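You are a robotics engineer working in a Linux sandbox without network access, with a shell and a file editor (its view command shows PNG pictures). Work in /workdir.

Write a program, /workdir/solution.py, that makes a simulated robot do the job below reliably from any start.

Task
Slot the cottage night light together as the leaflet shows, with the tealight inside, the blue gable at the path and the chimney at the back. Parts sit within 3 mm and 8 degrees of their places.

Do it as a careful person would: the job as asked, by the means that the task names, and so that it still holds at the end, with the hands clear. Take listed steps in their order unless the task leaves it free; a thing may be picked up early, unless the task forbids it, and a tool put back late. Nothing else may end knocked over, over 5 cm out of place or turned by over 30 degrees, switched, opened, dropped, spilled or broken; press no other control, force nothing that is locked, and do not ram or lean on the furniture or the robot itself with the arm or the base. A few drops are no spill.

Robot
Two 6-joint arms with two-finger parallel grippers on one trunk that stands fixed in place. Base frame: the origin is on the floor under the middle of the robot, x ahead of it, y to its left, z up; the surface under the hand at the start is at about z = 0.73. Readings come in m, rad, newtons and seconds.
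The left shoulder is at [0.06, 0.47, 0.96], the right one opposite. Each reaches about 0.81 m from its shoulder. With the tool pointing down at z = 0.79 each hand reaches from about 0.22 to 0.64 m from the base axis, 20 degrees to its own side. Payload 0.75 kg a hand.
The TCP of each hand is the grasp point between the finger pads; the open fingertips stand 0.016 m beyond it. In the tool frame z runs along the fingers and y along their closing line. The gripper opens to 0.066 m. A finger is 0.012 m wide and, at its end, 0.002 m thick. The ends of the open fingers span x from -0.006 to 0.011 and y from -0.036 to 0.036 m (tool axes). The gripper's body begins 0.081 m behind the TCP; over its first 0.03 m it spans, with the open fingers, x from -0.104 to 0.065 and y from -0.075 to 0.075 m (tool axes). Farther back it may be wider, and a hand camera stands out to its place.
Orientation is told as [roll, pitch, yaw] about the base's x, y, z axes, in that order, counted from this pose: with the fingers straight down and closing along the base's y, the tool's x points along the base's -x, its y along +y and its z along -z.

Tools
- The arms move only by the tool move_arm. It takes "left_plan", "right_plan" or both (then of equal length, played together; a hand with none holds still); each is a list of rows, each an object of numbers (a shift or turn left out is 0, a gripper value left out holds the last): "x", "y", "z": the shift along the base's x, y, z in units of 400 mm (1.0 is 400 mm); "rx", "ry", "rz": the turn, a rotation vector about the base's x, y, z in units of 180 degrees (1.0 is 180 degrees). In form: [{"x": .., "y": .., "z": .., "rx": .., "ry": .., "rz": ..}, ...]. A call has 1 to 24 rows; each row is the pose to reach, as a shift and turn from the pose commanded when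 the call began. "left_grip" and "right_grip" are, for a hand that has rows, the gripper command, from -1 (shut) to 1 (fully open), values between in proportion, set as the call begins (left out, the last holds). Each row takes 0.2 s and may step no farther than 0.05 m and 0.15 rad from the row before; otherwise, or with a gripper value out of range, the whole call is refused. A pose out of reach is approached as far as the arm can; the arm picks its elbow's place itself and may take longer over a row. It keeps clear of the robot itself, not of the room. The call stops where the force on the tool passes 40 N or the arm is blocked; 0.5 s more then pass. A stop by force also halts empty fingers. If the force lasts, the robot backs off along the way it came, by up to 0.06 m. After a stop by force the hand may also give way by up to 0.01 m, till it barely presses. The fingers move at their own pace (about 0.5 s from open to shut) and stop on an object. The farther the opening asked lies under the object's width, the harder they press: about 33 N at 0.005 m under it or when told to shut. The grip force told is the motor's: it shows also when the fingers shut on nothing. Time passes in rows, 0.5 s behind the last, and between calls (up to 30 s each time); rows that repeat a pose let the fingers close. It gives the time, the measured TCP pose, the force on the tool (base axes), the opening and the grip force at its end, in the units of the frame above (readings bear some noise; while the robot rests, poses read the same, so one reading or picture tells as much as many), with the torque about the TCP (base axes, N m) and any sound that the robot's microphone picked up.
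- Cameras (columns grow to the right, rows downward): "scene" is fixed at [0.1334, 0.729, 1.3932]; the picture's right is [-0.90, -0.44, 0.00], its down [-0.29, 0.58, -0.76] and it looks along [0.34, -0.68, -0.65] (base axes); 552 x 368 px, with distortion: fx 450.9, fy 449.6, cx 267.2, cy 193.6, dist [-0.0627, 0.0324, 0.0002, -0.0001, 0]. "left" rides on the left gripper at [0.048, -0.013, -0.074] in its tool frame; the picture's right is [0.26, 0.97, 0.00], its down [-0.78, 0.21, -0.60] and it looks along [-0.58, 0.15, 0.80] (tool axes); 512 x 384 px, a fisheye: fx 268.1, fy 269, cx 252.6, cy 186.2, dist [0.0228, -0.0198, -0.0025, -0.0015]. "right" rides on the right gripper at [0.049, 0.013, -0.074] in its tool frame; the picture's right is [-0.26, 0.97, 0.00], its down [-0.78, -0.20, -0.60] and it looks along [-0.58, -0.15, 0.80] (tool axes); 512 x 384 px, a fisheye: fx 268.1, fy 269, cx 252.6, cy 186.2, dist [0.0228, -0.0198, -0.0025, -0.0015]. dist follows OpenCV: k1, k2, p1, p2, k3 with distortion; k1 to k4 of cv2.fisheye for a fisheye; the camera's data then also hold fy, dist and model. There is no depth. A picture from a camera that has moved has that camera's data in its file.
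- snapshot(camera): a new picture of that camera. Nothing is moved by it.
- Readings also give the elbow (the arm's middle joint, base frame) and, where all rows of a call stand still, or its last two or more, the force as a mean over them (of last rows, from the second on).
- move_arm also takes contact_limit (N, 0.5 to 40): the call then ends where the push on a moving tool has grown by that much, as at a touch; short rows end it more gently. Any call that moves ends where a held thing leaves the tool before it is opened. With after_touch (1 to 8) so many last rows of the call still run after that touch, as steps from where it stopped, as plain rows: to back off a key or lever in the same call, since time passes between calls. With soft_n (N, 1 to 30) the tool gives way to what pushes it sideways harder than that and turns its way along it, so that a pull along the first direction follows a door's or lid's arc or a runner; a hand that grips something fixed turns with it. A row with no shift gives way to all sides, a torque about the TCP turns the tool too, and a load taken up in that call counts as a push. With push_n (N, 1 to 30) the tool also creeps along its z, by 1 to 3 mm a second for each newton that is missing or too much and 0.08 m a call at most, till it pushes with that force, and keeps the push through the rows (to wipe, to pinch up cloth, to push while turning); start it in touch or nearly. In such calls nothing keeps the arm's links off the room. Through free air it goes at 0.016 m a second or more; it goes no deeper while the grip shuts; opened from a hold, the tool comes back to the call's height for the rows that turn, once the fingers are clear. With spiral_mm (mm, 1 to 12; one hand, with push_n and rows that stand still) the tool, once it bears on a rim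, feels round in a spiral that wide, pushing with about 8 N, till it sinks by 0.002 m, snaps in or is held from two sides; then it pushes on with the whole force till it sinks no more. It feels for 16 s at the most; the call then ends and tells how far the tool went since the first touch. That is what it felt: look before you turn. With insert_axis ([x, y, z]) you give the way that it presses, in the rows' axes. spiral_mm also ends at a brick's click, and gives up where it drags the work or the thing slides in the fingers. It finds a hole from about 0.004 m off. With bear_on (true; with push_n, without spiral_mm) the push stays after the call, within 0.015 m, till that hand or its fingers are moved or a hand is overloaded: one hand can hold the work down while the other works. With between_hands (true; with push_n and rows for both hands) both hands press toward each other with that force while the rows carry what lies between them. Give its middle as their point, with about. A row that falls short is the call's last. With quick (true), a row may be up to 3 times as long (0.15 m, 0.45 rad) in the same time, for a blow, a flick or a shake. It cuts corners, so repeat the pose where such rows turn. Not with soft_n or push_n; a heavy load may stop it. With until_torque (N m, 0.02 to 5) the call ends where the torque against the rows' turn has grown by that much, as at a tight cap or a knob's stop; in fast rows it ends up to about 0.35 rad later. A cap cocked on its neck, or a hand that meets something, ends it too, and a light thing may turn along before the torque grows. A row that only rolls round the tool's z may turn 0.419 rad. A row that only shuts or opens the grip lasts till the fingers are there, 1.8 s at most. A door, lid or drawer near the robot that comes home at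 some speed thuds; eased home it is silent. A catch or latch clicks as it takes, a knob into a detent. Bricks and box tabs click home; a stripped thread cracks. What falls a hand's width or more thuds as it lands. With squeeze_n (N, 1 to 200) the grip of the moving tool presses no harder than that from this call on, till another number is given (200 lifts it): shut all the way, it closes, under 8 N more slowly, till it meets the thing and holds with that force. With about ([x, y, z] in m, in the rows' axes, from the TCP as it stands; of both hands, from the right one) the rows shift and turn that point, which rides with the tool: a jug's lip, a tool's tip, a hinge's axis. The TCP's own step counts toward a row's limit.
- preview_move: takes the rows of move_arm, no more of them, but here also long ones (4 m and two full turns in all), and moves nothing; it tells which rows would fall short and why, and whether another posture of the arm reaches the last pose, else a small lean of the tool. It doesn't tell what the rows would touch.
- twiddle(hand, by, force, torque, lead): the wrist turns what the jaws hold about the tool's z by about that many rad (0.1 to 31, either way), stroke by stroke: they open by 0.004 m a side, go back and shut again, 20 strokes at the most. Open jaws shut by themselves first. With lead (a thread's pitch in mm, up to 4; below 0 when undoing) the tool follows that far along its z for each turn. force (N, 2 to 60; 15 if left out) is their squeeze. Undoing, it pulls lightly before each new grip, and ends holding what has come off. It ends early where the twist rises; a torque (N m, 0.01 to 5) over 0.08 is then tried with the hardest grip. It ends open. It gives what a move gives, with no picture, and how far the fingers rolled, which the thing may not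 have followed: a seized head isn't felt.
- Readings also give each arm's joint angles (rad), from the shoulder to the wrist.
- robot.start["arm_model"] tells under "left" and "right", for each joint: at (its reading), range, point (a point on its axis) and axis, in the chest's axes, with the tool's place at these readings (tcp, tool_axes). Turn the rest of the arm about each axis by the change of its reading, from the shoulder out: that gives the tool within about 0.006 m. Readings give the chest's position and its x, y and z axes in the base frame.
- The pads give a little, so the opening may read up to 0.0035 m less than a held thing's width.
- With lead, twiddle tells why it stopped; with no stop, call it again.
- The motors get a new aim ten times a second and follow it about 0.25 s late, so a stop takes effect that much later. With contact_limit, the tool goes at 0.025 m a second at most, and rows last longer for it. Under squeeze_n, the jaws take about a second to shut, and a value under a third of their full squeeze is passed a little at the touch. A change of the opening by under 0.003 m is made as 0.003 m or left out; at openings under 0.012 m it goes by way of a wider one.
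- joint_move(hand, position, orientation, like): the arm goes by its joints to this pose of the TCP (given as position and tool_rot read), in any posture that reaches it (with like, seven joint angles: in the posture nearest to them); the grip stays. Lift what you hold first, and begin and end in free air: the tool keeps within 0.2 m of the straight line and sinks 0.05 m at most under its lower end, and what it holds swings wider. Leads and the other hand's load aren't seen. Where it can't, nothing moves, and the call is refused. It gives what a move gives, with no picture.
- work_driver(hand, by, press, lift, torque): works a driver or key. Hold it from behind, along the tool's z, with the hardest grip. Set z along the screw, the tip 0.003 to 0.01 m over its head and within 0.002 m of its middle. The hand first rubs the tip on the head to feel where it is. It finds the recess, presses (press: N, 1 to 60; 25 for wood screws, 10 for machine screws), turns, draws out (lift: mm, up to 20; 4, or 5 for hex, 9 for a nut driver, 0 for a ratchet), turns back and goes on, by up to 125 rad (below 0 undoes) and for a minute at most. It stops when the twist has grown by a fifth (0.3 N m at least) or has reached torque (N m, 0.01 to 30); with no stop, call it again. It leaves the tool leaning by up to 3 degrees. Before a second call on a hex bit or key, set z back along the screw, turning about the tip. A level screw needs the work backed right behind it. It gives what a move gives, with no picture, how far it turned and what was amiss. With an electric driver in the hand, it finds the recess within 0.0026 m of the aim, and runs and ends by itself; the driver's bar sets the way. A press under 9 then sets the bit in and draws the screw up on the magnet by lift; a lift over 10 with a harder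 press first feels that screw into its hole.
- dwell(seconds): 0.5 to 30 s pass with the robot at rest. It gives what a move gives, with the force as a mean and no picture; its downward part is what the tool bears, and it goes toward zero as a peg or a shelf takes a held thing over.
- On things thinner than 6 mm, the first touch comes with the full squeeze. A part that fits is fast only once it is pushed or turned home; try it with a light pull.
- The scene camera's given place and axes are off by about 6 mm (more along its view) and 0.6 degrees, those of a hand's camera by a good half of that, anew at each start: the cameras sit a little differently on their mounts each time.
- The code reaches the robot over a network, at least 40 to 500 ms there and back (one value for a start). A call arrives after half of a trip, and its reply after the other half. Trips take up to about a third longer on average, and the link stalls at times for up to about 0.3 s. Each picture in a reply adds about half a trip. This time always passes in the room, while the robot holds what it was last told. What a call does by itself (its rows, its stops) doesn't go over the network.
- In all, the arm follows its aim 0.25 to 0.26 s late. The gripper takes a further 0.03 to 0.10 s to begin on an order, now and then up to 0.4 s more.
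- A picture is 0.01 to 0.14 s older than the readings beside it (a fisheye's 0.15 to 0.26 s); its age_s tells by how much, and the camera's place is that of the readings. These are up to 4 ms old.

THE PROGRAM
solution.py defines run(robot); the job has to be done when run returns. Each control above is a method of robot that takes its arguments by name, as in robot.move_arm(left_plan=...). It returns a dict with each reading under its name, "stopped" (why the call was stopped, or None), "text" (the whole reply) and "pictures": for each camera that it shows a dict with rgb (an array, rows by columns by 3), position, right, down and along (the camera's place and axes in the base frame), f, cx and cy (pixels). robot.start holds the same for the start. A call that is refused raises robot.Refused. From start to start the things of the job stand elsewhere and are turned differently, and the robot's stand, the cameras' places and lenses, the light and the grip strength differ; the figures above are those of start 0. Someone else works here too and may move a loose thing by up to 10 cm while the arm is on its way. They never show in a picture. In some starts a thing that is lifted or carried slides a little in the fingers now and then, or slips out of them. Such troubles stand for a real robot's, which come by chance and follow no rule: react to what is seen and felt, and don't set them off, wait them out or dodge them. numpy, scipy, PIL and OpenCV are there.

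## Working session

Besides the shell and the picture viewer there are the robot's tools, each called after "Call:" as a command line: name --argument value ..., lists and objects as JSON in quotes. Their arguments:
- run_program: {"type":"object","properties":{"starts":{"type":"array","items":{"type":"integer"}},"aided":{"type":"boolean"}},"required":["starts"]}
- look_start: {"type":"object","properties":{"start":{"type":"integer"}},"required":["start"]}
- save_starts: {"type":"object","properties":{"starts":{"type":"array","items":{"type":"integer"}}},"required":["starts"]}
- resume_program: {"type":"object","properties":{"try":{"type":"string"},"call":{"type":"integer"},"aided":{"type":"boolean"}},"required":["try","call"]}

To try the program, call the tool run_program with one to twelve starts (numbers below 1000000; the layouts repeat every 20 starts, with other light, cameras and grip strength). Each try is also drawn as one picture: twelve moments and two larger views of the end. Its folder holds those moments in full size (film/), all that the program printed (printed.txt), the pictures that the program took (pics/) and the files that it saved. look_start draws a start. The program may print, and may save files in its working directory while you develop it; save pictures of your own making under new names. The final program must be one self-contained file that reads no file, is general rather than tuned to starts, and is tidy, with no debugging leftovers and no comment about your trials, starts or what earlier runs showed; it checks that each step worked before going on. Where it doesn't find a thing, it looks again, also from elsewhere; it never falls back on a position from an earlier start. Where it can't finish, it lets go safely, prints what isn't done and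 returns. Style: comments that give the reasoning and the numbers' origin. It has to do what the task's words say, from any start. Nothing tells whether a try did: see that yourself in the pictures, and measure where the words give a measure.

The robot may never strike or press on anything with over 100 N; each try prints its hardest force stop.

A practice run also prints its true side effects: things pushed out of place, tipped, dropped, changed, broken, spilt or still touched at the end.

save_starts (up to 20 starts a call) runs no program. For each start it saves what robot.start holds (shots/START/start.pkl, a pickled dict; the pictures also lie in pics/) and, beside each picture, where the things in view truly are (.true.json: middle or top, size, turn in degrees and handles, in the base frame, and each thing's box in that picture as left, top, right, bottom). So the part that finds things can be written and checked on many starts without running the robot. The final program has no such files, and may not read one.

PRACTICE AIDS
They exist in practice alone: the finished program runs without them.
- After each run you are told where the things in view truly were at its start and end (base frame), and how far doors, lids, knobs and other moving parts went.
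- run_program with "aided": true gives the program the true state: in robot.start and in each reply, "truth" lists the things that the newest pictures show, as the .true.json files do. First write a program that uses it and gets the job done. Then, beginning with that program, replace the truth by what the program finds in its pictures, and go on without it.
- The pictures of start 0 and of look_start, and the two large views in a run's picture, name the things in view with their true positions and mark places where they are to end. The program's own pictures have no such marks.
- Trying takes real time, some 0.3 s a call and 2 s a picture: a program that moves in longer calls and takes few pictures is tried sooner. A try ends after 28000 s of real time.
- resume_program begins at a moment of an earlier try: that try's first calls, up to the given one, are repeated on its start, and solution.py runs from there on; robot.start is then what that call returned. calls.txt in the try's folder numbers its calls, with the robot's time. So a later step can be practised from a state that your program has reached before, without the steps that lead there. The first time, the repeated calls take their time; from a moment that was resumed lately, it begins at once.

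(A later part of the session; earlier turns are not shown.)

```bash
cd /workdir; cat src/65_work.py
```

```text
# ---------------------------------------------------------------------------------------------
# Taking hold of things, passing them on, and moving the base
# ---------------------------------------------------------------------------------------------

GRIPPED = spread(1.5, 0.15, 1.5, 0.3, 2, 0.3)  # in the tool's axes: the fingers centre and square what they hold
SLID = spread(4, 0.1, 4, 0.2, 6, 0.2)  # how far it may slide between them while it is carried


def look(room, hands, wanted):
    """Corrects the belief by a picture from each of these hands; tells which of the wanted things showed."""
    for hand in hands:
        hand.relax()
    return room.see([hand.snapshot() for hand in hands], wanted + [finger for hand in hands for finger in hand.fingers])


def withdraw(hand, length, way=UP):
    """Straight up or out, and slowly over the first 0.012 m, where slots and fingers are still engaged."""
    start = hand.pose()
    lengths = np.unique(np.minimum(np.r_[0.003, 0.006, 0.009, np.arange(0.012, length + 0.01, 0.01)], length))
    path = hand.angles_for(np.array([shifted(start, far * way) for far in lengths]))
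    path = path[np.logical_and.accumulate(allowed(path, -0.04))]
    if len(path):
        hand.follow(path)


def come_down(room, hand, thing, grasp):
    """Brings the fingers to the grasp, after a look from just before it whether the thing is still there."""
    offered = hand.partner.held is thing
    obstacles = room.solids() + room.fixtures() + (hand.partner.solids() + hand.partner.load() if offered else [])
    way, length = way_out(thing, thing.pose(), grasp, offered)
    hovers = hand.angles_for(np.array([shifted(thing.pose() @ grasp.tool, far * way) for far in np.arange(length, 0.16, 0.005)]))
    hover = next((angles for angles in hovers if allowed(angles) and room.gap(hand.arrived(angles), obstacles) > 0.008), None)
    if hover is None:
        raise Trouble(f"no room to open the fingers above the {thing.name}")
    room.travel(hand, hover, may_ask=not offered)
    if not look(room, room.hands if offered else [hand], [thing]).get(thing):
        thing.known = offered
        raise Trouble(f"the {thing.name} isn't where it was")
    tool = thing.pose() @ grasp.tool
    way, length = way_out(thing, thing.pose(), grasp, offered)
    hand.grip(grasp.opening)
    hand.follow(hand.line(shifted(tool, (length - 0.005) * way)))
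    hand.settle(shifted(tool, (length - 0.01) * way), PINCH, 0.6)
    if length > 0.024:
        hand.follow(hand.line(shifted(tool, 0.005 * way), 0.008))
    hand.settle(tool, PINCH, 0.8)
    if grasp.makeshift and not offered:  # a panel that lies flat needs the fingertips right on the ground
        hand.settle(shifted(tool, -0.003 * way), PINCH, 0.8, force=2.5)
    if (hand.pose() - tool)[:3, 3] @ way > (0.001 if grasp.makeshift and not offered else 0.003):
        withdraw(hand, length, way)
        raise Trouble(f"the fingers met something on their way to the {thing.name}")


def holds(hand):
    """The pads give by up to 0.0035 m; plywood of 0.004 m reads as about 0.003 m."""
    return hand.opening > max(hand.grasp.width - 0.004, 0.0012)


def let_go(hand, thing, axial=False):
    way, length = way_out(thing, thing.pose(), hand.grasp, axial)
    hand.relax()
    hand.grip(max(hand.grasp.opening, hand.opening + 0.003))
    hand.held = None
    withdraw(hand, length, way)


def take(room, hand, thing, grasp):
    """Comes down on a thing and grips it; from then on it rides with the tool."""
    come_down(room, hand, thing, grasp)
    hand.relax()
    hand.grip(0)
    hand.grasp, found = grasp, hand.opening
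    if not holds(hand) or found > grasp.width + 0.002:
        let_go(hand, thing, hand.partner.held is thing)
        thing.loosen(NUDGED)
        raise Trouble(f"the fingers closed to {found / MM:.0f} mm on the {thing.name}")
    off = as_six(inv(hand.pose()) @ thing.pose() @ grasp.tool)
    thing.attach(hand.tool, nudge(off * (1, 0, 1, 0, 1, 0)) @ inv(grasp.tool), np.zeros(6))
    thing.loosen(GRIPPED, hand.pose())


def engaged(room, part):
    """Whether the part is past the last gate of its seat."""
    place = (inv(room.base.pose() @ part.seat) @ part.pose())[:3, 3]
    return norm(place[:2]) < 0.008 and place[2] < part.gates[-1] - 0.003


def pick(room, hand, part, grasp):
    take(room, hand, part, grasp)
    hand.held = part
    if part.racked:
        part.racked = False
        part.home[0].loosen(NUDGED)
    if not engaged(room, part):  # one that only sits askew is set straight where it is
        withdraw(hand, 0.03)


def check_hold(room, hand):
    """Looks how far the held part has slid in the fingers."""
    part = hand.held
    part.loosen(SLID, hand.pose())
    if not look(room, [hand], [part]).get(part, True):
        raise Trouble(f"the {part.name} doesn't show in the fingers")


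def set_down(room, hand, goal):
    part = hand.held
    room.travel(hand, hand.angles_for(shifted(goal, 0.03 * UP) @ inv(part.local)))
    check_hold(room, hand)
    for height in (0.012, 0.004, -0.006):
        hand.settle(shifted(goal, height * UP) @ inv(part.local), carry(part.local, part.shape.middle), 1, force=2.5)
    stand(room, part, shifted(goal, (part.pose() - goal)[:3, 3] * (1, 1, 0)), 2, 3)
    let_go(hand, part)


def hand_over(room, giver):
    """The other hand takes the held part, in a way that brings it nearer to being slotted in."""
    part, taker = giver.held, giver.partner
    grasp, T = passing(room, giver)
    room.travel(giver, giver.angles_for(T @ inv(part.local)))
    part.loosen(SLID, giver.pose())
    take(room, taker, part, grasp)
    taker.held = part
    let_go(giver, part, axial=True)
    room.go_home(giver, may_ask=False)


def drag_base(room, way):
    """Slides the base along its way, as far as one hold allows."""
    base = room.base
    hand, grasp, count = base_hold(room, way)
    room.make_way(hand, hand.angles_for(way[:count] @ grasp.tool))
    take(room, hand, base, grasp)
    path = hand.angles_for(way[:count] @ inv(base.local))
    try:
        hand.follow([angles for a, b in zip([hand.angles, *path], path) for angles in ((a + b) / 2, b)], rest=2)
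        for _ in range(3):
            # The arm is soft and stays behind by what the base's friction takes, so it is led on by that.
            if apart(base.pose(), way[count - 1])[0] > 0.002:
                hand.send([hand.command + 0.9 * (path[-1] - hand.angles)] * 2)
    finally:
        stand(room, base, flat(*base.pose()[:2, 3], TABLE + BASE_HEIGHT, yaw_of(base.pose())))
        base.loosen(spread(0, 0, 0, 0, 0, 4), hand.pose())  # it turns between the fingertips
        let_go(hand, base)
        base.known = still_there(room, base)


# ---------------------------------------------------------------------------------------------
# Slotting a part in
# ---------------------------------------------------------------------------------------------

# The lead-ins of tabs and slots forgive about 1.4 mm. Where that isn't enough, these offsets are tried in turn.
PECKS = [(0, 0), (0, 0), (0.7, 0.7), (-0.7, -0.7), (0.7, -0.7), (-0.7, 0.7), (0, 1.5), (0, -1.5)]


def aim(room, part, height):
    """Where the part has to be at this height above its seat. Its mates lean a little in their slots;
    it goes with them on the way in, and draws them straight at the end."""
    T = shifted(room.base.pose() @ part.seat, height * UP)
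    offs = [carry(mate.pose() @ inv(room.base.pose() @ mate.seat), T[:3, 3]) - T[:3, 3] for mate in part.mates]
    return shifted(T, np.mean(offs, axis=0) * (1, 1, 0)) if offs and height > 0 else T


def foot(part):
    """The middle of the part's lowest edge, in its own frame."""
    return part.shape.corners[:, 2].min() * UP * (part.name != "roof")


def misfit(room, part):
    """How far the part is from its place, as a share of the 3 mm and 8 degrees that are allowed."""
    T = inv(room.base.pose() @ part.seat) @ part.pose()
    angle = tilt_of(T) if part.round else norm(rot_vector(T[:3, :3]))
    return max(norm(carry(T, part.shape.middle) - part.shape.middle) / 0.003, angle / (8 * DEG))


def post_watcher(room, hand, part):
    """Sets the other hand's camera where it sees the part go in; tells which hands can look."""
    tools = [aim(room, part, height) @ inv(part.local) for height in (0, part.entry + CARRIED)]
    others = [solid for T in tools for solid in hand.solids(hand.angles_for(T))]
    points = part.shape.points[::len(part.shape.points) // 40 + 1]
    points = np.vstack([carry(aim(room, part, height), points) for height in (0, part.entry)])
    bearing = aim(room, part, 0)[:3, :3] @ rot((35 + 50 * part.failures) * DEG * UP) @ X  # after a failure, from another side
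    for distances in ((0.12, 0.2), (0.2, 0.32)):
        angles = room.viewpoint(hand.partner, points, distances, from_above(30, bearing, 0.5), [room.base], others)
        if angles is not None:
            room.travel(hand.partner, angles, may_ask=False)
            return room.hands
    return [hand]


def slot_in(room, hand):
    base, part = room.base, hand.held
    gates = [] if engaged(room, part) else part.gates
    if len(gates):
        room.travel(hand, hand.angles_for(aim(room, part, part.entry + CARRIED) @ inv(part.local)))
    hands = post_watcher(room, hand, part)

    def height():
        return (carry(inv(base.pose()) @ part.pose(), foot(part)) - carry(part.seat, foot(part)))[2]

    def bring(level, aside=(0, 0), force=4):
        goal = aim(room, part, level) @ at(*aside)
        hand.settle(goal @ inv(part.local), carry(part.local, foot(part)), force=force)

    def watch(doubt):
        """A look, after allowing for what a touch may have shifted."""
        part.loosen(doubt, hand.pose())
        base.loosen(0.3 * NUDGED)
        for mate in part.mates:
            mate.loosen(0.5 * IN_SLOT)
        seen = look(room, hands, [part, base, *part.mates])
        for thing in (base, part):
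            if not seen.get(thing):
                thing.known = thing is hand.held
                raise Trouble(f"the {thing.name} doesn't show where it should")

    watch(SLID if len(gates) else GRIPPED)
    if not len(gates):
        bring(0)
    for gate in gates:
        bring(gate + 0.005)
        for aside in PECKS:
            watch(0.5 * GRIPPED)
            bring(gate + 0.002, aside)
            bring(gate - 0.005, aside)
            if height() < gate - 0.003:
                break
            withdraw(hand, gate + 0.005 - height())
        else:
            raise Trouble(f"the {part.name} doesn't go in")
    for force in (3.5, 6, 10):  # no harder than it takes: the harder the arm presses, the more it pushes aside
        bring(-0.002, force=force)
        watch(GRIPPED)
        if height() < 0.0013:
            break
    else:
        raise Trouble(f"the {part.name} sticks {height() / MM:.0f} mm above its place")
    part.attach(base, part.seat, IN_SLOT)
    part.seated = True
    let_go(hand, part)
    watch(np.zeros(6))
    room.inspected &= misfit(room, part) < 0.7
```

```bash
cd /workdir; cat src/70_job.py; cat dev/hooks.py dev/x5.py dev/cfg.py dev/lg.sh build.py
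```

```text
# ---------------------------------------------------------------------------------------------
# The job
# ---------------------------------------------------------------------------------------------

PATIENCE = 6  # so many steps may fail for one part


def wake_up(room):
    """The fingers in the first pictures show how each camera sits on its mount."""
    for hand in room.hands:
        room.see([hand.develop(hand.robot.start["pictures"][hand.name]["rgb"])], hand.fingers)
        hand.take_over()
    for hand in room.hands:
        hand.follow(hand.line(shifted(hand.pose(), (0, 0.06 * hand.side, 0))))
        room.see([hand.snapshot()], hand.fingers)


def survey(room):
    """Finds everything, and learns the errors of the arms and their cameras on the way."""
    room.go_home(room.right)
    search(room, [room.base], (0.46, 0.04))
    for hand, rack in zip(room.hands, room.racks):
        # The base's slots make it the best mark; each view has the wrist at other angles.
        for turn in range(5):
            bearing = rot(turn * 72 * DEG * UP) @ X
            points = outline([room.base])
            angles = room.viewpoint(hand, points, (0.2, 0.28), from_above((75, 45)[turn % 2], bearing), roam=True)
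            if angles is not None:
                room.travel(hand, angles)
                room.see([hand.snapshot()], [room.base] + hand.fingers)
        search(room, [rack], (0.42, 0.32 * hand.side))
        room.go_home(hand)
    search(room, [part for part in room.parts if not part.racked], LOOKOUTS[0])
    room.margin, room.surveyed = 0.014, True


def find_again(room, thing):
    """Looks for a thing that didn't show in its place; a panel in a rack may have gone with the rack."""
    thing.known = still_there(room, thing)
    if not thing.known:
        if thing.racked and not still_there(room, thing.home[0]):
            thing = thing.home[0]
        thing.racked = thing.seated = False
        search(room, [thing], thing.middle(), fallen=True)


def inspect(room):
    """Looks the work over from all round. What is missing or askew has to be done again."""
    parts = [part for part in room.parts[1:] if part.seated]  # the tealight is out of sight, in its recess
    verdicts = []
    for part in parts:
        part.loosen(KNOCKED)
    room.base.loosen(NUDGED)
    for turn in range(4 if parts else 0):
        hand, bearing = room.hands[turn % 2], rot((45 + 90 * (turn // 2)) * DEG * UP) @ X
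        picture = room.view(hand, outline(parts), (0.2, 0.28), from_above(35, bearing), parts)
        verdicts.append(room.see([picture], [room.base] + parts))
    shown = [part for part in parts if any(verdict.get(part) for verdict in verdicts)]
    for part in parts:
        if part not in shown and any(part in verdict for verdict in verdicts) and not any(part in other.mates for other in shown):
            find_again(room, part)
    room.inspected = True
    askew = next((part for part in parts if part.seated and misfit(room, part) > 0.7 + 0.05 * part.failures), None)
    if askew:
        # A part that others are slotted onto is set straight by the last of them; the pot is too loose for that.
        part = [part for part in parts if part is askew or askew in part.mates and not part.round][-1]
        print(f"the {askew.name} sits askew")
        part.seated = False
        askew.failures += 1
        if askew.failures > PATIENCE:
            raise Hopeless(f"the {askew.name} stays askew")


def park(room, part, way):
    """Takes a part to a free spot, from which it can go on to its seat; tells whether that could be done."""
    goals, dislike = parking_spots(room, part, way)
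    plan = choose(room, part, goals, dislike)
    if plan:
        hand, grasp, k = plan
        pick(room, hand, part, grasp)
        set_down(room, hand, goals[k])
    return bool(plan)


def fetch(room, part):
    """Picks the part up to slot it in. Failing that it is moved to a better spot, or picked up in any way."""
    plan = choose(room, part, seats(room, part))
    if not plan and not part.home and not engaged(room, part) and park(room, part, room.base.pose()[None]):
        return
    plan = plan or choose(room, part)
    if not plan:
        raise Trouble(f"no way to take hold of the {part.name}")
    pick(room, plan[0], part, plan[1])


def put_away(room, hand):
    """Puts the held part back into its rack or, if it has none or is held in a makeshift way, onto a free spot."""
    part, grasp = hand.held, hand.grasp
    if part.home and not grasp.makeshift:
        goals = part.home[0].pose() @ part.home[1] @ part.twins
    else:
        down = part.downs[np.argmax(part.downs @ grasp.tool[:3, 2])]
        spots = free_spots(room, part, down, base_way(room), SPINS)
        goals, _ = roomiest(room, part, spots, strain(hand, spots @ grasp.tool), 24)
    k = best_goal(room, hand, part, grasp, goals)
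    if k is None:
        return hand_over(room, hand)
    set_down(room, hand, goals[k])


def deliver(room, hand):
    """Slots the held part in, or passes it on if that can't be done with this grasp."""
    part = hand.held
    k = None if hand.grasp.makeshift else best_goal(room, hand, part, hand.grasp, seats(room, part))
    if k is None:
        return hand_over(room, hand)
    if not engaged(room, part):
        part.seat = part.seat @ part.twins[k]
    slot_in(room, hand)


def bring_base(room):
    """One step toward having the base at its site."""
    way = base_way(room)
    for part in loose_parts(room):
        if base_gap(way, part).min() < 0.02:
            if not park(room, part, way):
                raise Trouble(f"the {part.name} is in the way of the base")
            return
    drag_base(room, way)


def next_step(room, part):
    """Does what is needed next to get this part into its place; part is None when all are in."""
    if not room.surveyed:
        return survey(room)
    holder = next((hand for hand in room.hands if hand.held), None)
    lost = [thing for thing in room.things if not thing.known]
    distance, angle = apart(room.base.pose(), building_site(room))
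    begun = any(other.seated for other in room.parts)  # then the base is only brought back if it has gone far
    astray = distance > (0.025 if begun else 0.012) or angle > (12 if begun else 5) * DEG
    if lost:
        find_again(room, lost[0])
    elif holder:
        (deliver if holder.held is part and not astray else put_away)(room, holder)
    elif not room.inspected:
        inspect(room)
    elif astray:
        bring_base(room)
    else:
        fetch(room, part)


def recover(room):
    """After a step went wrong: notes what has been dropped, and draws the hands up out of whatever they are in."""
    for hand in room.hands:
        part = hand.held
        if part and not (holds(hand) and part.parent is hand.tool):
            hand.held = None
            if part.parent is hand.tool:
                part.attach(room.table, inv(room.table.pose()) @ laid_down(room, part, part.pose()), np.zeros(6))
                part.known = False
        if not hand.held and hand.squeeze > 5:
            hand.grip(max(hand.opening + 0.004, 0.012))
        for height in np.arange(0, 0.1, 0.01):
            angles = hand.angles_for(shifted(hand.pose(), height * UP))
            if room.gap(hand.solids(angles) + hand.load(angles), room.solids()) > 0.008:
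                break
        if height:
            withdraw(hand, height)


def build(room):
    troubled = False
    for _ in range(12 * len(room.parts)):
        part = next((part for part in room.parts if not part.seated), None)
        if part is None and room.inspected:
            return
        try:
            if troubled:
                recover(room)
            troubled = False
            next_step(room, part)
            if part and all(other.seated for other in room.parts):
                room.inspected = False
        except Trouble as trouble:
            print(trouble)
            troubled, room.inspected = True, False
            culprit = part or room.base
            culprit.failures += 1
            if culprit.failures > PATIENCE:
                raise Hopeless(f"too many tries failed for the {culprit.name}") from None
    raise Hopeless("the steps lead nowhere")


def leave(room):
    """Lets go safely of what is still held, and takes the hands away from the work."""
    for _ in range(4):
        try:
            recover(room)
            for hand in room.hands:
                if hand.held:
                    put_away(room, hand)
            if not any(hand.held for hand in room.hands):
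                for hand in room.hands:
                    room.go_home(hand)
                return
        except Trouble as trouble:
            print(trouble)


def run(robot):
    room = Room(robot)
    try:
        wake_up(room)
        build(room)
        print("The night light is put together.")
    except (Trouble, Hopeless) as reason:
        print(f"Not done, as {reason}. Not in place:", ", ".join(part.name for part in room.parts if not part.seated))
    leave(room)


# ===== development hooks (never part of the final file) =====
import pickle, time, traceback
np.set_printoptions(linewidth=200,suppress=True,precision=2)
LOGF=open('log.txt','w'); CALLS=[]; MOVES=[]; TRUTH={}; COUNT=[0]; DRAW=[True]
def log(*a): print('[%d]'%len(CALLS),*a,file=LOGF,flush=True)
class Recorder:
    def __init__(s,robot):
        s.r=robot; s.start=robot.start; s.Refused=robot.Refused; s.note(robot.start)
    def note(s,o):
        if o.get('truth'): tr=o['truth']; tr=tr['things'] if isinstance(tr,dict) else tr; TRUTH['now']=tr; TRUTH.setdefault('all',[]).extend(tr)
    def __getattr__(s,name):
        def call(**kw):
            try: o=getattr(s.r,name)(**kw)
            except s.Refused as e: CALLS.append((name,kw,str(e))); log('REFUSED',name,e); raise
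            s.note(o); c=dict(o)
            if c.get('pictures'): c['pictures']={k:{**v,'rgb':cv2.imencode('.png',v['rgb'])[1]} for k,v in c['pictures'].items()}
            CALLS.append((name,kw,c))
            if o.get('stopped') and name!='snapshot': log('STOPPED',o['stopped'])
            for line in o['text'].split('\n'):
                if 'sound' in line or 'heard' in line: log('SOUND',line)
            return o
        return call
def draw(fit,i=0,s=1.5):
    pc=fit.pictures[i]; im=cv2.resize(pc.rgb.clip(0,255).astype(np.uint8),None,fx=s,fy=s,interpolation=cv2.INTER_CUBIC); first=0
    for b,e in fit.found:
        if e.picture is pc:
            for uv,h in zip(e.uv,fit.hits[first:first+len(e.uv)]):
                cv2.circle(im,tuple(np.round(((uv+.5)*s-.5)*16).astype(int)),11,(0,255,255) if h else (255,0,255),-1,cv2.LINE_AA,4)
        first+=len(e.uv)
    return np.ascontiguousarray(im[::-1,::-1])
def show(fit,tag):
    COUNT[0]+=1
    log('fit%03d'%COUNT[0],tag,' '.join('%s %.2f(%d)'%(b.name[:6],fit.support(b),fit.count(b)[1]) for b in fit.wanted if b.name!='finger'),'chi %.1f'%(fit.x@fit.x))
    if DRAW[0]: cv2.imwrite('f%03d.jpg'%COUNT[0],np.hstack([draw(fit,i) for i in range(len(fit.pictures))])[...,::-1],[1,88])
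_accept=Fit.accept
def accept(s): show(s,'ok'); _accept(s)
Fit.accept=accept
_send=Hand.send
def send(s,commands,**o):
    a=s.angles; c0=s.command; r=_send(s,commands,**o); MOVES.append((s.name,len(CALLS),a,c0,np.array(commands),s.angles,s.opening,o,s.bias.copy())); return r
Hand.send=send
def mm(T): return np.r_[T[:3,3]*1e3,rot_vector(T[:3,:3])/DEG]
def traced(f,fmt=lambda *a,**k:''):
    def g(*a,**k):
        t=time.process_time(); log('>',f.__name__,fmt(*a,**k))
        try: r=f(*a,**k)
        except Trouble as e: log('<',f.__name__,'TROUBLE',e); raise
        log('<',f.__name__,r if isinstance(r,(bool,float,np.bool_)) else '','%.1fs'%(time.process_time()-t)); return r
    return g
examine=traced(examine,lambda room,th,spot,d:'%s %s'%(th.name,spot*1e3))
search=traced(search,lambda room,th,near,**k:[t.name for t in th])
_hints=hints
def hints(room,pc,th,downs):
    S=_hints(room,pc,th,downs); log('  hints',th.name,' '.join('%.2f(%d,%d)'%(w,*p[:2]*1e3) for w,p in S)); return S
NAMES={'base':'cottage base','left rack':'wall board','right rack':'roof board','tealight':'battery tealight','blue gable':'door gable','side wall':'side wall panel','roof':'cottage roof','snowman':'snowman figure','fence':'picket fence'}
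def versus(th,key='now'):
    c=[t for t in TRUTH.get(key,[]) if t['name']==NAMES.get(th.name,th.name)]
    if not c or not th.known: return '%s known=%s'%(th.name,th.known)
    t=min(c,key=lambda t:norm(th.middle()-t['centre']))
    return '%s off %s yaw %.1f tilt %.1f/%s'%(th.name,((th.middle()-t['centre'])*1e3).round(1),wrap(yaw_of(th.pose())-t['yaw']*DEG)/DEG,tilt_of(th.pose())/DEG,t.get('tilt'))
def dev_run(body,robot):
    r=Recorder(robot); t=time.time()
    try: body(r)
    except Exception: log(traceback.format_exc()); print(traceback.format_exc()[-600:])
    finally: log('cpu',time.process_time(),'wall',time.time()-t); pickle.dump(dict(start=r.start,calls=CALLS,moves=MOVES,states=STATES),open('rec.pkl','wb'))
STATES={}; ROOM=[None]
_room_init=Room.__init__
def room_init(s,robot): _room_init(s,robot); ROOM[0]=s
Room.__init__=room_init
def dump_state():
    room=ROOM[0]; F=room.belief.frames; ix=lambda f:None if f is None else F.index(f)
    STATES[len(CALLS)]=dict(cov=room.belief.covariance.astype(np.float32),frames=[(ix(f.parent),f.local,getattr(f,'known',None),getattr(f,'seated',None)) for f in F],
        hands=[(h.angles,h.opening,list(h.casts),ix(h.held),h.command,h.bias.copy()) for h in room.hands],room=(room.ahead,room.aside,room.margin),slots=[ix(p) for p in room.parts if p.racked],seats=[p.seat for p in room.parts],
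        grasps=[h.grasp and vars(h.grasp) for h in room.hands],flags=(room.surveyed,room.inspected))
_snapshot=Hand.snapshot
def snapshot(s): p=_snapshot(s); dump_state(); return p
Hand.snapshot=snapshot

def resume(robot,run,k):
    """The room as it was after snapshot call k of that run."""
    R=pickle.load(open('/workdir/runs/%s/rec.pkl'%run,'rb')); robot.start=R['start']; room=Room(robot); S=R['states'][k]; F=room.belief.frames
    room.belief.covariance=np.pad(S['cov'].astype(float),(0,6*len(F)-len(S['cov'])))
    for f,(p,l,kn,se) in zip(F,S['frames']):
        f.parent=None if p is None else F[p]; f.local=l
        if kn is not None: f.known=kn
        if se is not None: f.seated=se
    for h,(a,o,c,held,cmd,b) in zip(room.hands,S['hands']): h.chain.angles=a; h.opening=o; h.casts=list(c); h.held=None if held is None else F[held]; h.command=cmd; h.bias=b.copy()
    room.ahead,room.aside,room.margin=S['room']
    for p in room.parts: p.racked=F.index(p) in S['slots']
    room.surveyed,room.inspected=S.get('flags',(True,True))
    for h,g in zip(room.hands,S.get('grasps',[])): h.grasp=g and Grasp(**g)
    for p,T in zip(room.parts,S.get('seats',[])):
        if p.seated or any(h.held is p for h in room.hands): p.seat=T
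    CALLS.extend([('old',{},{})]*k); return room
def mark(room,tag):
    room.left.snapshot(); log('MARK',tag)
for _n,_f in dict(come_down=lambda room,h,th,g:'%s %s lean %.0f%s'%(h.name,th.name,np.arccos(-(th.pose()@g.tool)[2,2])/DEG,' makeshift w%.0f'%(g.width*1e3) if g.makeshift else ''),drag_base=lambda room,w:len(w)).items():
    globals()[_n]=traced(globals()[_n],_f)
_settle=Hand.settle
def settle(s,T,tip,within=.5,force=4):
    n=len(CALLS); m=lambda:np.r_[(carry(T,tip)-carry(s.pose(),tip))*1e3,rot_vector(T[:3,:3]@s.pose()[:3,:3].T)/DEG]
    a=m(); _settle(s,T,tip,within,force); log('  settle' if not s.held or s.pressing()<force else '  pressed',len(CALLS)-n,'calls',a[:3].round(1),'->',m().round(1),'p%.1f'%s.pressing())
Hand.settle=settle
def offs(p):
    if p is None: return ''
    room=ROOM[0]; z=(inv(room.base.pose())@p.pose())[2,3]-p.seat[2,3]; T=inv(shifted(aim(room,p,z),-z*UP))@p.pose(); return 'off %s %s'%(((carry(T,foot(p))-foot(p))*1e3).round(1),(rot_vector(T[:3,:3])/DEG).round(1))
_look=look
def look(room,hands,wanted):
    r=_look(room,hands,wanted); p=wanted[0]
    if any(h.held is p for h in hands) or p.parent is room.base: log('  look',offs(p),'sd',(p.doubt(room.base)*[1e3,1e3,1e3,57,57,57]).round(1))
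    return r
slot_in=traced(slot_in,lambda room,h:'%s %s'%(h.name,h.held.name))
_grip=Hand.grip
def grip(s,o,**k):
    a=s.pose(); _grip(s,o,**k)
    if o<.06: log('  grip %.1f -> %.1f'%(o*1e3,s.opening*1e3),'moved',mm(inv(a)@s.pose())[:3].round(1))
Hand.grip=grip

_next=next_step
def next_step(room,part):
    if room.surveyed and not any(h.held for h in room.hands): mark(room,'step '+(part.name if part else 'end'))
    try: _next(room,part)
    except Trouble as e: log('FAILED',part and part.name,e); raise
    if part and part.seated:
        log('SEATED',versus(part),'|',versus(room.base),'misfit %.2f'%misfit(room,part))
        if room.parts.index(part)+1>=UPTO and UPTO<14: raise Hopeless('UPTO')
for _n in ('park','set_down','find_again','hand_over','put_away','still_there','passing','leave'): globals()[_n]=traced(globals()[_n],lambda room,*a:' '.join(x.name for x in a if hasattr(x,'name')))
_inspect=inspect
def inspect(room):
    log('> inspect'); _inspect(room); log('INSPECTED',' '.join('%s%.1f'%(p.name[:3],3*misfit(room,p)) for p in room.parts if p.seated))
_slot_in=slot_in
def slot_in(room,hand):
    FIRST[0]=(hand,hand.held,hand.held.local); _slot_in(room,hand)
FIRST=[None]; _look2=look
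def look(room,hands,wanted):
    r=_look2(room,hands,wanted)
    if FIRST[0]:
        h,p,L=FIRST[0]; FIRST[0]=None; P=carry(inv(L),PINCH); log('  SLIDE',p.name,((carry(p.local,P)-PINCH)*1e3).round(1),(rot_vector(p.local[:3,:3]@L[:3,:3].T)/DEG).round(1))
    return r
_whole=run
def run(robot):
    if not FROM: return _whole(robot)
    room=resume(robot,*FROM)
    try: build(room); print('done')
    except Hopeless as e: print(e)
    leave(room)
FROM=None; UPTO=14
#!/bin/bash
# lg.sh run [pattern] : compact log
grep -vE 'hints|grip [1-9]|come_down  |settle|MARK|^ |Traceback' /workdir/runs/$1/log.txt | grep -E "${2:-.}" | sed 's/  */ /g; s/ sd \[.*//; s/\[ /[/g; s/ \]/]/g' | cut -c1-${W:-150}
"""build.py            -> final solution.py
build.py dev [x.py]  -> with hooks (and an experiment that defines run)"""
import sys,glob
s=''.join(open(f).read() for f in sorted(glob.glob('/workdir/src/*.py')))
if len(sys.argv)>1:
    s+=open('/workdir/dev/hooks.py').read()
    for f in sys.argv[2:]: s+='\n'+open(f).read()
    s+='\n_run=run\ndef run(robot): dev_run(_run,robot)\n'
open('/workdir/solution.py','w').write(s); compile(s,'solution.py','exec')
```

```bash
cd /workdir; ls runs; grep -n MARK runs/020_start1/log.txt | tail -3; grep -n MARK runs/020_start3/log.txt | tail -4; echo "FROM=('020_start1',509); UPTO=7" > dev/cfg.py; python build.py dev dev/cfg.py dev/x5.py; echo ok
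```

```text
002_start1
003_start0
004_start0
005_start0
006_start0
007_start0
007_start1
007_start3
008_start0
008_start1
009_start0
010_start0
011_start2
012_start10
012_start4
012_start6
012_start8
013_start0
013_start2
013_start7
014_start0
015_start0
016_start0
017_start0
018_start0
019_start0
020_start1
020_start13
020_start15
020_start2
020_start3
020_start6
020_start8
020_start9
021_start9
239:[515] MARK step roof
244:[518] MARK step roof
249:[521] MARK step roof
350:[816] MARK step pointed tree half
380:[904] MARK step snowman
405:[984] MARK step fence
430:[1039] MARK step fence
ok
```

```bash
cd /workdir; echo "FROM=None; UPTO=14" > dev/cfg.py; python build.py dev dev/cfg.py dev/x5.py
```

```text
(no output)
```

Call:
run_program --starts '[1,9,19]' --aided true

```text
start 1: the program ran to its end; ended at 1591 s after 1252 calls; force stops 0; side effects: none; picture: runs/022_start1/film.png
truly, at the start (base frame, m): cottage base middle [0.491, 0.024, 0.738], turned -91.0 degrees; door gable middle [0.554, 0.367, 0.783], turned -90.0 degrees; side wall panel middle [0.487, 0.368, 0.76], turned -90.0 degrees; tabbed tree half middle [0.424, 0.368, 0.769], turned -90.0 degrees; picket fence middle [0.362, 0.368, 0.753], turned -90.0 degrees; window gable middle [0.554, 0.247, 0.783], turned -90.0 degrees; side wall panel middle [0.487, 0.248, 0.76], turned -90.0 degrees; tabbed tree half middle [0.423, 0.248, 0.769], turned -90.0 degrees; picket fence middle [0.362, 0.248, 0.753], turned -90.0 degrees; pointed tree half middle [0.474, -0.351, 0.769], turned -89.0 degrees; pointed tree half middle [0.539, -0.35, 0.769], turned -89.0 degrees; battery tealight middle [0.403, -0.161, 0.762], turned -107.0 degrees; cottage roof middle [0.516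, -0.187, 0.772], turned 84.0 degrees; chimney pot middle [0.321, -0.267, 0.755], turned 133.0 degrees; snowman figure middle [0.459, -0.501, 0.755], turned 132.0 degrees; roof board middle [0.443, -0.277, 0.736], turned -89.0 degrees
truly, at the end (base frame, m): cottage base middle [0.337, 0.047, 0.737], turned -1.0 degrees; door gable middle [0.337, 0.037, 0.784], turned -1.0 degrees; side wall panel middle [0.302, 0.069, 0.771], turned -90.0 degrees; tabbed tree half middle [0.25, 0.073, 0.769], turned 0.0 degrees; picket fence middle [0.401, -0.019, 0.755], turned 179.0 degrees; window gable middle [0.338, 0.101, 0.784], turned -1.0 degrees; side wall panel middle [0.374, 0.068, 0.771], turned -91.0 degrees; tabbed tree half middle [0.425, 0.071, 0.771], turned 180.0 degrees; picket fence middle [0.272, -0.018, 0.754], turned 179.0 degrees; pointed tree half middle [0.25, 0.073, 0.78], turned -90.0 degrees; pointed tree half middle [0.426, 0.072, 0.781], turned -90.0 degrees; cottage roof middle [0.337, 0.069, 0.825], turned -1.0 degrees; chimney pot middle [0.337, 0.101, 0.863], turned 13.0 degrees; snowman figure middle [0.262, 0.018, 0.76], turned 157.0 degrees; wall board middle [0.457, 0.308, 0.736], turned -90.0 degrees; roof board middle [0.443, -0.277, 0.736], turned -89.0 degrees
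The night light is put together.

start 9: the program ran to its end; ended at 732 s after 503 calls; force stops 0; side effects: cottage wall2 is still touched; picture: runs/022_start9/film.png
truly, at the start (base frame, m): cottage base middle [0.423, 0.048, 0.738], turned -177.0 degrees; door gable middle [0.498, 0.402, 0.783], turned -103.0 degrees; side wall panel middle [0.432, 0.417, 0.76], turned -103.0 degrees; tabbed tree half middle [0.37, 0.43, 0.769], turned -103.0 degrees; picket fence middle [0.31, 0.444, 0.753], turned -103.0 degrees; window gable middle [0.471, 0.285, 0.783], turned -103.0 degrees; side wall panel middle [0.406, 0.3, 0.76], turned -103.0 degrees; tabbed tree half middle [0.344, 0.313, 0.769], turned -103.0 degrees; picket fence middle [0.284, 0.327, 0.753], turned -103.0 degrees; pointed tree half middle [0.445, -0.315, 0.769], turned -90.0 degrees; pointed tree half middle [0.51, -0.315, 0.769], turned -90.0 degrees; battery tealight middle [0.327, -0.081, 0.75], turned 140.0 degrees; cottage roof middle [0.448, -0.123, 0.778], turned 18.0 degrees; chimney pot middle [0.475, -0.369, 0.743], turned -22.0 degrees; snowman figure middle [0.401, -0.422, 0.755], turned 30.0 degrees; wall board middle [0.39, 0.365, 0.736], turned -103.0 degrees
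truly, at the end (base frame, m): cottage base middle [0.341, 0.045, 0.738], turned -4.0 degrees; door gable middle [0.341, 0.035, 0.785], turned 176.0 degrees; side wall panel middle [0.307, 0.069, 0.772], turned 86.0 degrees; tabbed tree half middle [0.37, 0.43, 0.769], turned -103.0 degrees; picket fence middle [0.31, 0.444, 0.753], turned -103.0 degrees; window gable middle [0.345, 0.099, 0.785], turned -4.0 degrees; side wall panel middle [0.379, 0.065, 0.836], turned -94.0 degrees; tabbed tree half middle [0.344, 0.313, 0.769], turned -103.0 degrees; picket fence middle [0.284, 0.327, 0.753], turned -103.0 degrees; pointed tree half middle [0.445, -0.315, 0.769], turned -90.0 degrees; pointed tree half middle [0.51, -0.315, 0.769], turned -90.0 degrees; battery tealight middle [0.343, 0.067, 0.756], turned -10.0 degrees; cottage roof middle [0.448, -0.123, 0.778], turned 18.0 degrees; snowman figure middle [0.401, -0.422, 0.755], turned 30.0 degrees; roof board middle [0.415, -0.24, 0.736], turned -90.0 degrees; cottage night light leaflet middle [0.69, 0.053, 0.863], turned -85.0 degrees
                    ~~~~~~~~~~~~~^^^^^^^^^^^^^^^^^^^^^^^^^^^^^^^^^^^^^^^^^^^^^^^^^^^^^^
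    u, s, vh = gufunc(a, signature=signature)
               ~~~~~~^^^^^^^^^^^^^^^^^^^^^^^^
    raise LinAlgError("SVD did not converge")
numpy.linalg.LinAlgError: SVD did not converge

start 19: the program ran to its end; ended at 1772 s after 1351 calls; force stops 0; side effects: none; picture: runs/022_start19/film.png
truly, at the start (base frame, m): cottage base middle [0.477, 0.09, 0.738], turned -91.0 degrees; door gable middle [0.506, 0.42, 0.783], turned -94.0 degrees; side wall panel middle [0.44, 0.425, 0.76], turned -94.0 degrees; tabbed tree half middle [0.376, 0.429, 0.769], turned -94.0 degrees; picket fence middle [0.315, 0.433, 0.753], turned -94.0 degrees; window gable middle [0.498, 0.3, 0.783], turned -94.0 degrees; side wall panel middle [0.431, 0.305, 0.76], turned -94.0 degrees; tabbed tree half middle [0.368, 0.309, 0.769], turned -94.0 degrees; picket fence middle [0.306, 0.314, 0.753], turned -94.0 degrees; pointed tree half middle [0.445, -0.315, 0.769], turned -90.0 degrees; pointed tree half middle [0.51, -0.315, 0.769], turned -90.0 degrees; battery tealight middle [0.406, -0.175, 0.762], turned 28.0 degrees; cottage roof middle [0.512, -0.143, 0.772], turned 102.0 degrees; chimney pot middle [0.459, -0.399, 0.743], turned -135.0 degrees; snowman figure middle [0.49, -0.479, 0.755], turned 2.0 degrees; wall board middle [0.405, 0.367, 0.736], turned -94.0 degrees
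truly, at the end (base frame, m): cottage base middle [0.346, 0.046, 0.738], turned -1.0 degrees; door gable middle [0.346, 0.036, 0.785], turned -1.0 degrees; side wall panel middle [0.31, 0.069, 0.772], turned -91.0 degrees; tabbed tree half middle [0.258, 0.072, 0.771], turned 0.0 degrees; picket fence middle [0.411, -0.02, 0.755], turned 179.0 degrees; window gable middle [0.347, 0.1, 0.785], turned -1.0 degrees; side wall panel middle [0.383, 0.067, 0.772], turned -90.0 degrees; tabbed tree half middle [0.434, 0.07, 0.771], turned 179.0 degrees; picket fence middle [0.28, -0.018, 0.755], turned 180.0 degrees; pointed tree half middle [0.259, 0.072, 0.781], turned 89.0 degrees; pointed tree half middle [0.434, 0.071, 0.781], turned -91.0 degrees; cottage roof middle [0.346, 0.067, 0.826], turned 0.0 degrees; chimney pot middle [0.347, 0.099, 0.864], turned -179.0 degrees; snowman figure middle [0.27, 0.016, 0.762], turned -163.0 degrees; wall board middle [0.406, 0.367, 0.736], turned -94.0 degrees; roof board middle [0.412, -0.24, 0.736], turned -91.0 degrees
the fingers closed to 34 mm on the tealight
the fingers closed to 34 mm on the tealight
the fingers closed to 34 mm on the tealight
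the fingers closed to 34 mm on the tealight
the fingers closed to 34 mm on the tealight
The night light is put together.
```

```bash
cd /workdir; tail -32 runs/022_start9/log.txt | cut -c1-170 | grep -v '~~\|\^\^'; echo ------; dev/lg.sh 022_start19 | sed -n '/come_down/,$p' | grep -v 'fit[0-9]' | head -50
```

```text
  File "solution.py", line 2463, in g
    try: r=f(*a,**k)
  File "solution.py", line 2174, in slot_in
    watch(0.5 * GRIPPED)
  File "solution.py", line 2162, in watch
    seen = look(room, hands, [part, base, *part.mates])
  File "solution.py", line 2553, in look
    r=_look2(room,hands,wanted)
  File "solution.py", line 2526, in look
    r=_look(room,hands,wanted); p=wanted[0]
  File "solution.py", line 1964, in look
    return room.see([hand.snapshot() for hand in hands], wanted + [finger for hand in hands for finger in hand.fingers])
  File "solution.py", line 1389, in see
    fit = Fit(pictures, wanted)
  File "solution.py", line 686, in __init__
    step(size)
  File "solution.py", line 712, in sweep
    _, sizes, ways = np.linalg.svd(self.slope[k] / np.sqrt(len(k)), full_matrices=False)
    u, s, vh = gufunc(a, signature=signature)
    raise LinAlgError("SVD did not converge")
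numpy.linalg.LinAlgError: SVD did not converge

[503] cpu 71.845732291 wall 769.7262616157532
------
[80] > come_down left base lean 20
[93] grip 0.0 -> 38.1 moved [-0.5 0.7 -1.1]
[102] > still_there base
[105] < still_there True 0.4s
[105] < drag_base 1.0s
[106] > drag_base 6
[106] > come_down left base lean 0
[122] grip 0.0 -> 38.1 moved [0.1 -0.1 -0.2]
[129] > still_there base
[132] < still_there True 0.4s
[132] < drag_base 0.7s
[133] > come_down right tealight lean 20
[149] grip 0.0 -> 33.9 moved [0. 0. -0.1]
[152] FAILED tealight the fingers closed to 34 mm on the tealight
[153] > inspect
[153] INSPECTED 
[154] > come_down right tealight lean 20
[169] grip 0.0 -> 33.9 moved [-0. -0.1 -0.1]
[172] FAILED tealight the fingers closed to 34 mm on the tealight
[173] > inspect
[173] INSPECTED 
[174] > come_down right tealight lean 20
[187] grip 0.0 -> 33.9 moved [0. -0. -0.1]
[190] FAILED tealight the fingers closed to 34 mm on the tealight
[191] > inspect
[191] INSPECTED 
[192] > come_down right tealight lean 20
[205] grip 0.0 -> 33.9 moved [-0.1 0. -0.2]
[208] FAILED tealight the fingers closed to 34 mm on the tealight
[209] > inspect
[209] INSPECTED 
[210] > come_down right tealight lean 20
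[227] grip 0.0 -> 33.9 moved [-0.2 0.1 0.1]
[230] FAILED tealight the fingers closed to 34 mm on the tealight
[231] > inspect
[231] INSPECTED 
[232] > come_down right tealight lean 20
[244] grip 0.0 -> 34.5 moved [0. 0.1 -0.1]
[245] > slot_in right tealight
[252] look off [-2.9 -3.4 25.8] [0.2 0.5 0.3]
[252] SLIDE tealight [-1.1 -0.6 2.3] [0.3 0.4 -0.2]
[263] look off [0. -0.9 16.2] [-0.2 0. 0.1]
[290] look off [0.4 -1.2 -3.5] [0.3 0. 0.4]
[297] look off [0.8 1.1 0.4] [2.6 0. -0.1]
[297] < slot_in 2.3s
[297] SEATED tealight off [-0.8 2.1 2.9] yaw -30.1 tilt 2.7/0 | base off [-0.9 1.3 1.8] yaw 0.0 tilt 0.3/0 misfit 0.32
[298] > come_down left blue gable lean 2
[308] grip 0.0 -> 2.7 moved [-0. -0. -0.1]
[309] > slot_in left blue gable
[318] look off [-1.5 0.6 31.3] [0.4 -0.2 0.3]
```

```bash
cd /workdir; for s in 1 19; do dev/lg.sh 022_start$s 'SEATED|FAILED|SLIDE|INSPECTED|STOPPED|SOUND|cpu' | sed 's/| base.*misfit/misfit/'; echo; done
```

```text
[160] SLIDE tealight [-0.7 0. 0.5] [-0.2 0.3 -0.1]
[204] SEATED tealight off [3.5 0.6 1.7] yaw 111.6 tilt 0.8/1 misfit 0.18
[231] SLIDE blue gable [0.5 -0.1 -0.7] [-0.1 -0.8 -0.3]
[266] SEATED blue gable off [3. 0.4 1.] yaw 0.4 tilt 0.7/1 misfit 0.16
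[289] SLIDE window gable [0.3 -0. -0.1] [-0.1 -0.8 -0.2]
[323] SEATED window gable off [2.4 -0.2 1.] yaw 0.5 tilt 0.6/1 misfit 0.05
[346] SLIDE side wall [0. -0.1 -0.3] [-0. -0.1 -0.2]
[413] SEATED side wall off [3.7 -0.3 0.3] yaw 0.4 tilt 0.5/1 misfit 0.25
[433] SLIDE side wall [0.4 -0. -0.5] [-0. -0.1 -0.1]
[510] SEATED side wall off [3.8 -0.8 0.8] yaw 0.5 tilt 0.8/1 misfit 0.24
[577] SLIDE roof [0.3 -0.1 -0.2] [0.1 -0.6 0.2]
[615] SEATED roof off [4.1 -0.2 -0.2] yaw 0.4 tilt 0.5/1 misfit 0.09
[637] SLIDE chimney pot [0.7 -0. -1.1] [0.2 -0. 0.1]
[688] SEATED chimney pot off [3.6 0.2 0.8] yaw -133.5 tilt 0.3/1 misfit 0.13
[713] SLIDE tabbed tree half [-0.4 0. -0.3] [0. -0.2 -0.2]
[754] SEATED tabbed tree half off [3.9 -1.1 0.6] yaw 0.5 tilt 0.5/1 misfit 0.14
[779] SLIDE tabbed tree half [0.3 -0.1 -0.4] [0.4 -0.3 -0.2]
[842] SEATED tabbed tree half off [3.4 -1.3 -0.1] yaw 0.0 tilt 1.0/1 misfit 0.09
[865] SLIDE pointed tree half [0.5 -0. -0.3] [0.6 0.7 -0.1]
[935] SEATED pointed tree half off [3.5 -0.3 -0.2] yaw -0.3 tilt 1.0/1 misfit 0.25
[960] SLIDE pointed tree half [2.5 -0. -1.1] [-0. -0.2 0.2]
[1023] SEATED pointed tree half off [3.2 -1.2 0.9] yaw 0.2 tilt 1.3/1 misfit 0.28
[1043] SLIDE snowman [0.7 0. -1.6] [0.2 -0.1 0.]
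[1086] SEATED snowman off [3.5 0. -0.1] yaw -127.6 tilt 0.9/1 misfit 0.24
[1115] SLIDE fence [-0.2 -0. -0.3] [0.1 -0.4 -0.1]
[1175] SEATED fence off [3.7 -1. -0.5] yaw 0.3 tilt 0.8/1 misfit 0.12
[1196] SLIDE fence [0.3 -0.1 -0.6] [0.2 -0.6 0.]
[1235] SEATED fence off [3.8 -0.6 -0.6] yaw 0.3 tilt 0.5/1 misfit 0.08
[1250] INSPECTED tea0.5 blu0.4 win0.6 sid0.7 sid0.7 roo0.3 chi0.4 tab0.6 tab0.3 poi0.9 poi0.7 sno0.5 fen0.5 fen0.3
[1252] cpu 156.374876798 wall 1867.2422609329224

[152] FAILED tealight the fingers closed to 34 mm on the tealight
[153] INSPECTED 
[172] FAILED tealight the fingers closed to 34 mm on the tealight
[173] INSPECTED 
[190] FAILED tealight the fingers closed to 34 mm on the tealight
[191] INSPECTED 
[208] FAILED tealight the fingers closed to 34 mm on the tealight
[209] INSPECTED 
[230] FAILED tealight the fingers closed to 34 mm on the tealight
[231] INSPECTED 
[252] SLIDE tealight [-1.1 -0.6 2.3] [0.3 0.4 -0.2]
[297] SEATED tealight off [-0.8 2.1 2.9] yaw -30.1 tilt 2.7/0 misfit 0.32
[318] SLIDE blue gable [0.7 -0.2 -1.6] [-0.2 -0.4 -0.3]
[350] SEATED blue gable off [-1.9 1.2 2.] yaw -0.1 tilt 0.6/0 misfit 0.23
[369] SLIDE window gable [0.6 -0.1 -0.8] [-0.1 0. -0.2]
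[418] SEATED window gable off [-1.5 0.4 2.3] yaw -0.2 tilt 0.1/0 misfit 0.19
[438] SLIDE side wall [0.2 -0.1 -0.6] [-0. -0.3 -0.]
[513] SEATED side wall off [-1.3 1.1 1.6] yaw -0.1 tilt 0.3/0 misfit 0.23
[537] SLIDE side wall [-0.2 -0.1 -0.6] [-0. -0.4 -0.1]
[608] SEATED side wall off [-0.9 1.2 1.9] yaw -0.1 tilt 0.3/0 misfit 0.29
[676] SLIDE roof [0.4 -0.1 -0.4] [0.3 -0.5 0.2]
[714] SEATED roof off [-1.2 0.5 0.9] yaw -0.1 tilt 0.3/0 misfit 0.25
[740] SLIDE chimney pot [0.4 -0. -0.9] [0.1 -1.4 0.]
[781] SEATED chimney pot off [-0.8 1.5 1.4] yaw 133.9 tilt 0.9/0 misfit 0.58
[805] SLIDE tabbed tree half [-0. -0.1 -0.7] [-0. 0. -0.3]
[840] SEATED tabbed tree half off [-1.6 1.2 1.4] yaw 0.2 tilt 0.3/0 misfit 0.20
[862] SLIDE tabbed tree half [-0.2 0. -0.3] [0.1 0.1 -0.2]
[910] SEATED tabbed tree half off [-0.7 0.5 2.] yaw -0.3 tilt 0.4/0 misfit 0.09
[938] SLIDE pointed tree half [-0.2 -0.2 -0.6] [0.3 -2.2 -0.2]
[1023] SEATED pointed tree half off [-1.4 1. 0.5] yaw -0.5 tilt 0.6/0 misfit 0.33
[1054] SLIDE pointed tree half [2.9 0. -0.4] [-0. -0.3 -0.]
[1128] SEATED pointed tree half off [-1.8 -0.6 2.4] yaw -0.4 tilt 0.3/0 misfit 0.25
[1151] SLIDE snowman [0.5 -0. -1.2] [0.1 -0.2 0.]
[1206] SEATED snowman off [-1.8 2. 0.2] yaw -2.9 tilt 0.1/0 misfit 0.14
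[1230] SLIDE fence [0.1 -0.1 -0.5] [0.2 -0.1 -0.]
[1282] SEATED fence off [-2.1 0.3 1.5] yaw 0.1 tilt 0.2/0 misfit 0.18
[1301] SLIDE fence [0.1 -0.1 0.2] [0.1 0.3 0.1]
[1336] SEATED fence off [-1.7 1.2 0.8] yaw -1.0 tilt 0.4/0 misfit 0.10
[1349] INSPECTED tea1.0 blu0.3 win0.4 sid0.2 sid1.7 roo0.8 chi1.4 tab0.3 tab0.2 poi0.8 poi0.8 sno0.7 fen0.7 fen0.6
[1351] cpu 146.284569105 wall 1963.2588069438934
```

```bash
cd /workdir; export OMP_NUM_THREADS=1 OPENBLAS_NUM_THREADS=1; cat dev/dv.py | head -70; grep -h "grip 0.0" runs/02[02]_*/log.txt | awk '{print $5}' | sort -n | uniq -c | awk '{printf "%s:%s ", $2, $1}'
```

```text
import sys,glob,pickle,os,json,time; sys.path.insert(0,'/workdir/dev')
exec(compile('\n'.join(open(f).read() for f in sorted(glob.glob('/workdir/src/*.py'))),'src','exec'))
from geo import sv,camT,toolT
np.set_printoptions(linewidth=200,suppress=True,precision=2)
def draw(fit,i=0,s=1.5):
    pc=fit.pictures[i]; im=cv2.resize(pc.rgb.clip(0,255).astype(np.uint8),None,fx=s,fy=s,interpolation=cv2.INTER_CUBIC); first=0
    for b,e in fit.found:
        if e.picture is pc:
            for uv,h in zip(e.uv,fit.hits[first:first+len(e.uv)]):
                cv2.circle(im,tuple(np.round(((uv+.5)*s-.5)*16).astype(int)),11,(0,255,255) if h else (255,0,255),-1,cv2.LINE_AA,4)
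        first+=len(e.uv)
    return np.ascontiguousarray(im[::-1,::-1])
def tile(ims,cols,name='/workdir/v/a.png'):
    ims=list(ims)
    while len(ims)%cols: ims.append(ims[0]*0)
    sv(name,np.vstack([np.hstack(ims[i:i+cols]) for i in range(0,len(ims),cols)]))
class Still:
    def __init__(s,n): s.start=pickle.load(open(f'/workdir/shots/{n}/start.pkl','rb')); s.truth=json.load(open(glob.glob(f'/workdir/shots/{n}/pics/*scene*.true.json')[0]))['things']
    def true(s,name): return [t for t in s.truth if t['name']==name]
def mm(T): return np.r_[T[:3,3]*1e3,rot_vector(T[:3,:3])/DEG]
class Rec:
    """A recorded run; at(k) puts the room in the state after snapshot call k and gives its picture."""
    def __init__(s,run):
        s.dir=sorted(glob.glob('/workdir/runs/%s*'%run))[0]; s.R=pickle.load(open(s.dir+'/rec.pkl','rb')); s.start=s.R['start']; s.room=Room(s); s.calls=s.R['calls']
    def thing(s,name,i=0): return [t for t in s.room.things if t.name==name][i]
    def at(s,k):
        S=s.R['states'][k]; room=s.room; F=room.belief.frames; room.belief.covariance=np.pad(S['cov'].astype(float),(0,6*len(F)-len(S['cov'])))
        for f,(p,l,kn,se) in zip(F,S['frames']):
            f.parent=None if p is None else F[p]; f.local=l
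            if kn is not None: f.known=kn
            if se is not None: f.seated=se
        for h,(a,o,c,held,cmd,b) in zip(room.hands,S['hands']): h.chain.angles=a; h.opening=o; h.casts=list(c); h.held=None if held is None else F[held]; h.command=cmd; h.bias=b.copy()
        room.ahead,room.aside,room.margin=S['room']
        for p in room.parts: p.racked=F.index(p) in S['slots']
        for h,g in zip(room.hands,S.get('grasps',[])): h.grasp=g and Grasp(**g)
        for p,T in zip(room.parts,S.get('seats',[])): p.seat=T
        return s.picture(k)
    def picture(s,k):
        n,kw,o=s.calls[k-1]; h=s.room.hands[kw['camera']=='right']; s.hand=h
        return h.develop(cv2.imdecode(o['pictures'][h.name]['rgb'],1))
    def truth(s,k,name):
        tr=s.calls[k-1][2].get('truth') or []; tr=tr['things'] if isinstance(tr,dict) else tr
        return [t for t in tr if t['name']==name]
TN={'base':'cottage base','left rack':'wall board','right rack':'roof board','tealight':'battery tealight','blue gable':'door gable','side wall':'side wall panel','roof':'cottage roof','snowman':'snowman figure','fence':'picket fence'}
def layout(n):
    """A room with everything at its true place (racks from their panels)."""
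    s=Still(n); room=Room(s); tr=[t for f in glob.glob(f'/workdir/shots/{n}/pics/*.true.json') for t in json.load(open(f))['things']]
    get=lambda name:[t for t in tr if t['name']==name]
    def put(th,T): th.attach(room.table,inv(room.table.pose())@T,np.zeros(6)); th.known=True
    t=get('cottage base')[0]; put(room.base,flat(*t['centre'][:2],.746,t['yaw']*DEG))
    t=get('door gable')[0]; put(room.racks[0],flat(*t['centre'][:2],.742,t['yaw']*DEG)@at(60,-96))
    t=min(get('pointed tree half'),key=lambda t:t['centre'][0]); put(room.racks[1],flat(*t['centre'][:2],.742,t['yaw']*DEG)@at(-75,-30))
    for p in room.parts:
        if p.racked: p.attach(*p.home,np.zeros(6)); p.known=True
        elif get(TN.get(p.name,p.name)):
            t=get(TN.get(p.name,p.name))[0]; T=flat(0,0,0,t['yaw']*DEG)
            if t.get('tilt',0)>60: T=flat(0,0,0,(t['yaw']+{2:-94,8:0}[n%20]*0-90)*DEG)@resting(p,p.downs[1])
            T=shifted(T,np.array(t['centre'])-carry(T,p.shape.middle)); put(p,T if t.get('tilt',0)==0 else laid_down(room,p,T))
        else: print('missing',n,p.name)
    for th in room.things:
        if th.known: room.make_space(th)
    room.margin=.014
    return room
2.6:6 2.7:24 2.8:9 2.9:15 3.0:7 3.1:8 3.2:8 3.3:10 3.4:1 10.9:3 11.0:5 11.1:4 12.3:2 12.4:1 12.5:5 18.3:2 18.7:1 19.3:1 19.5:1 19.7:2 19.8:2 20.4:3 20.5:2 20.6:2 20.7:3 33.9:5 34.5:1 35.4:1 35.5:1 35.6:5 35.7:3 35.9:3 38.1:3 38.2:1 38.3:2 
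```

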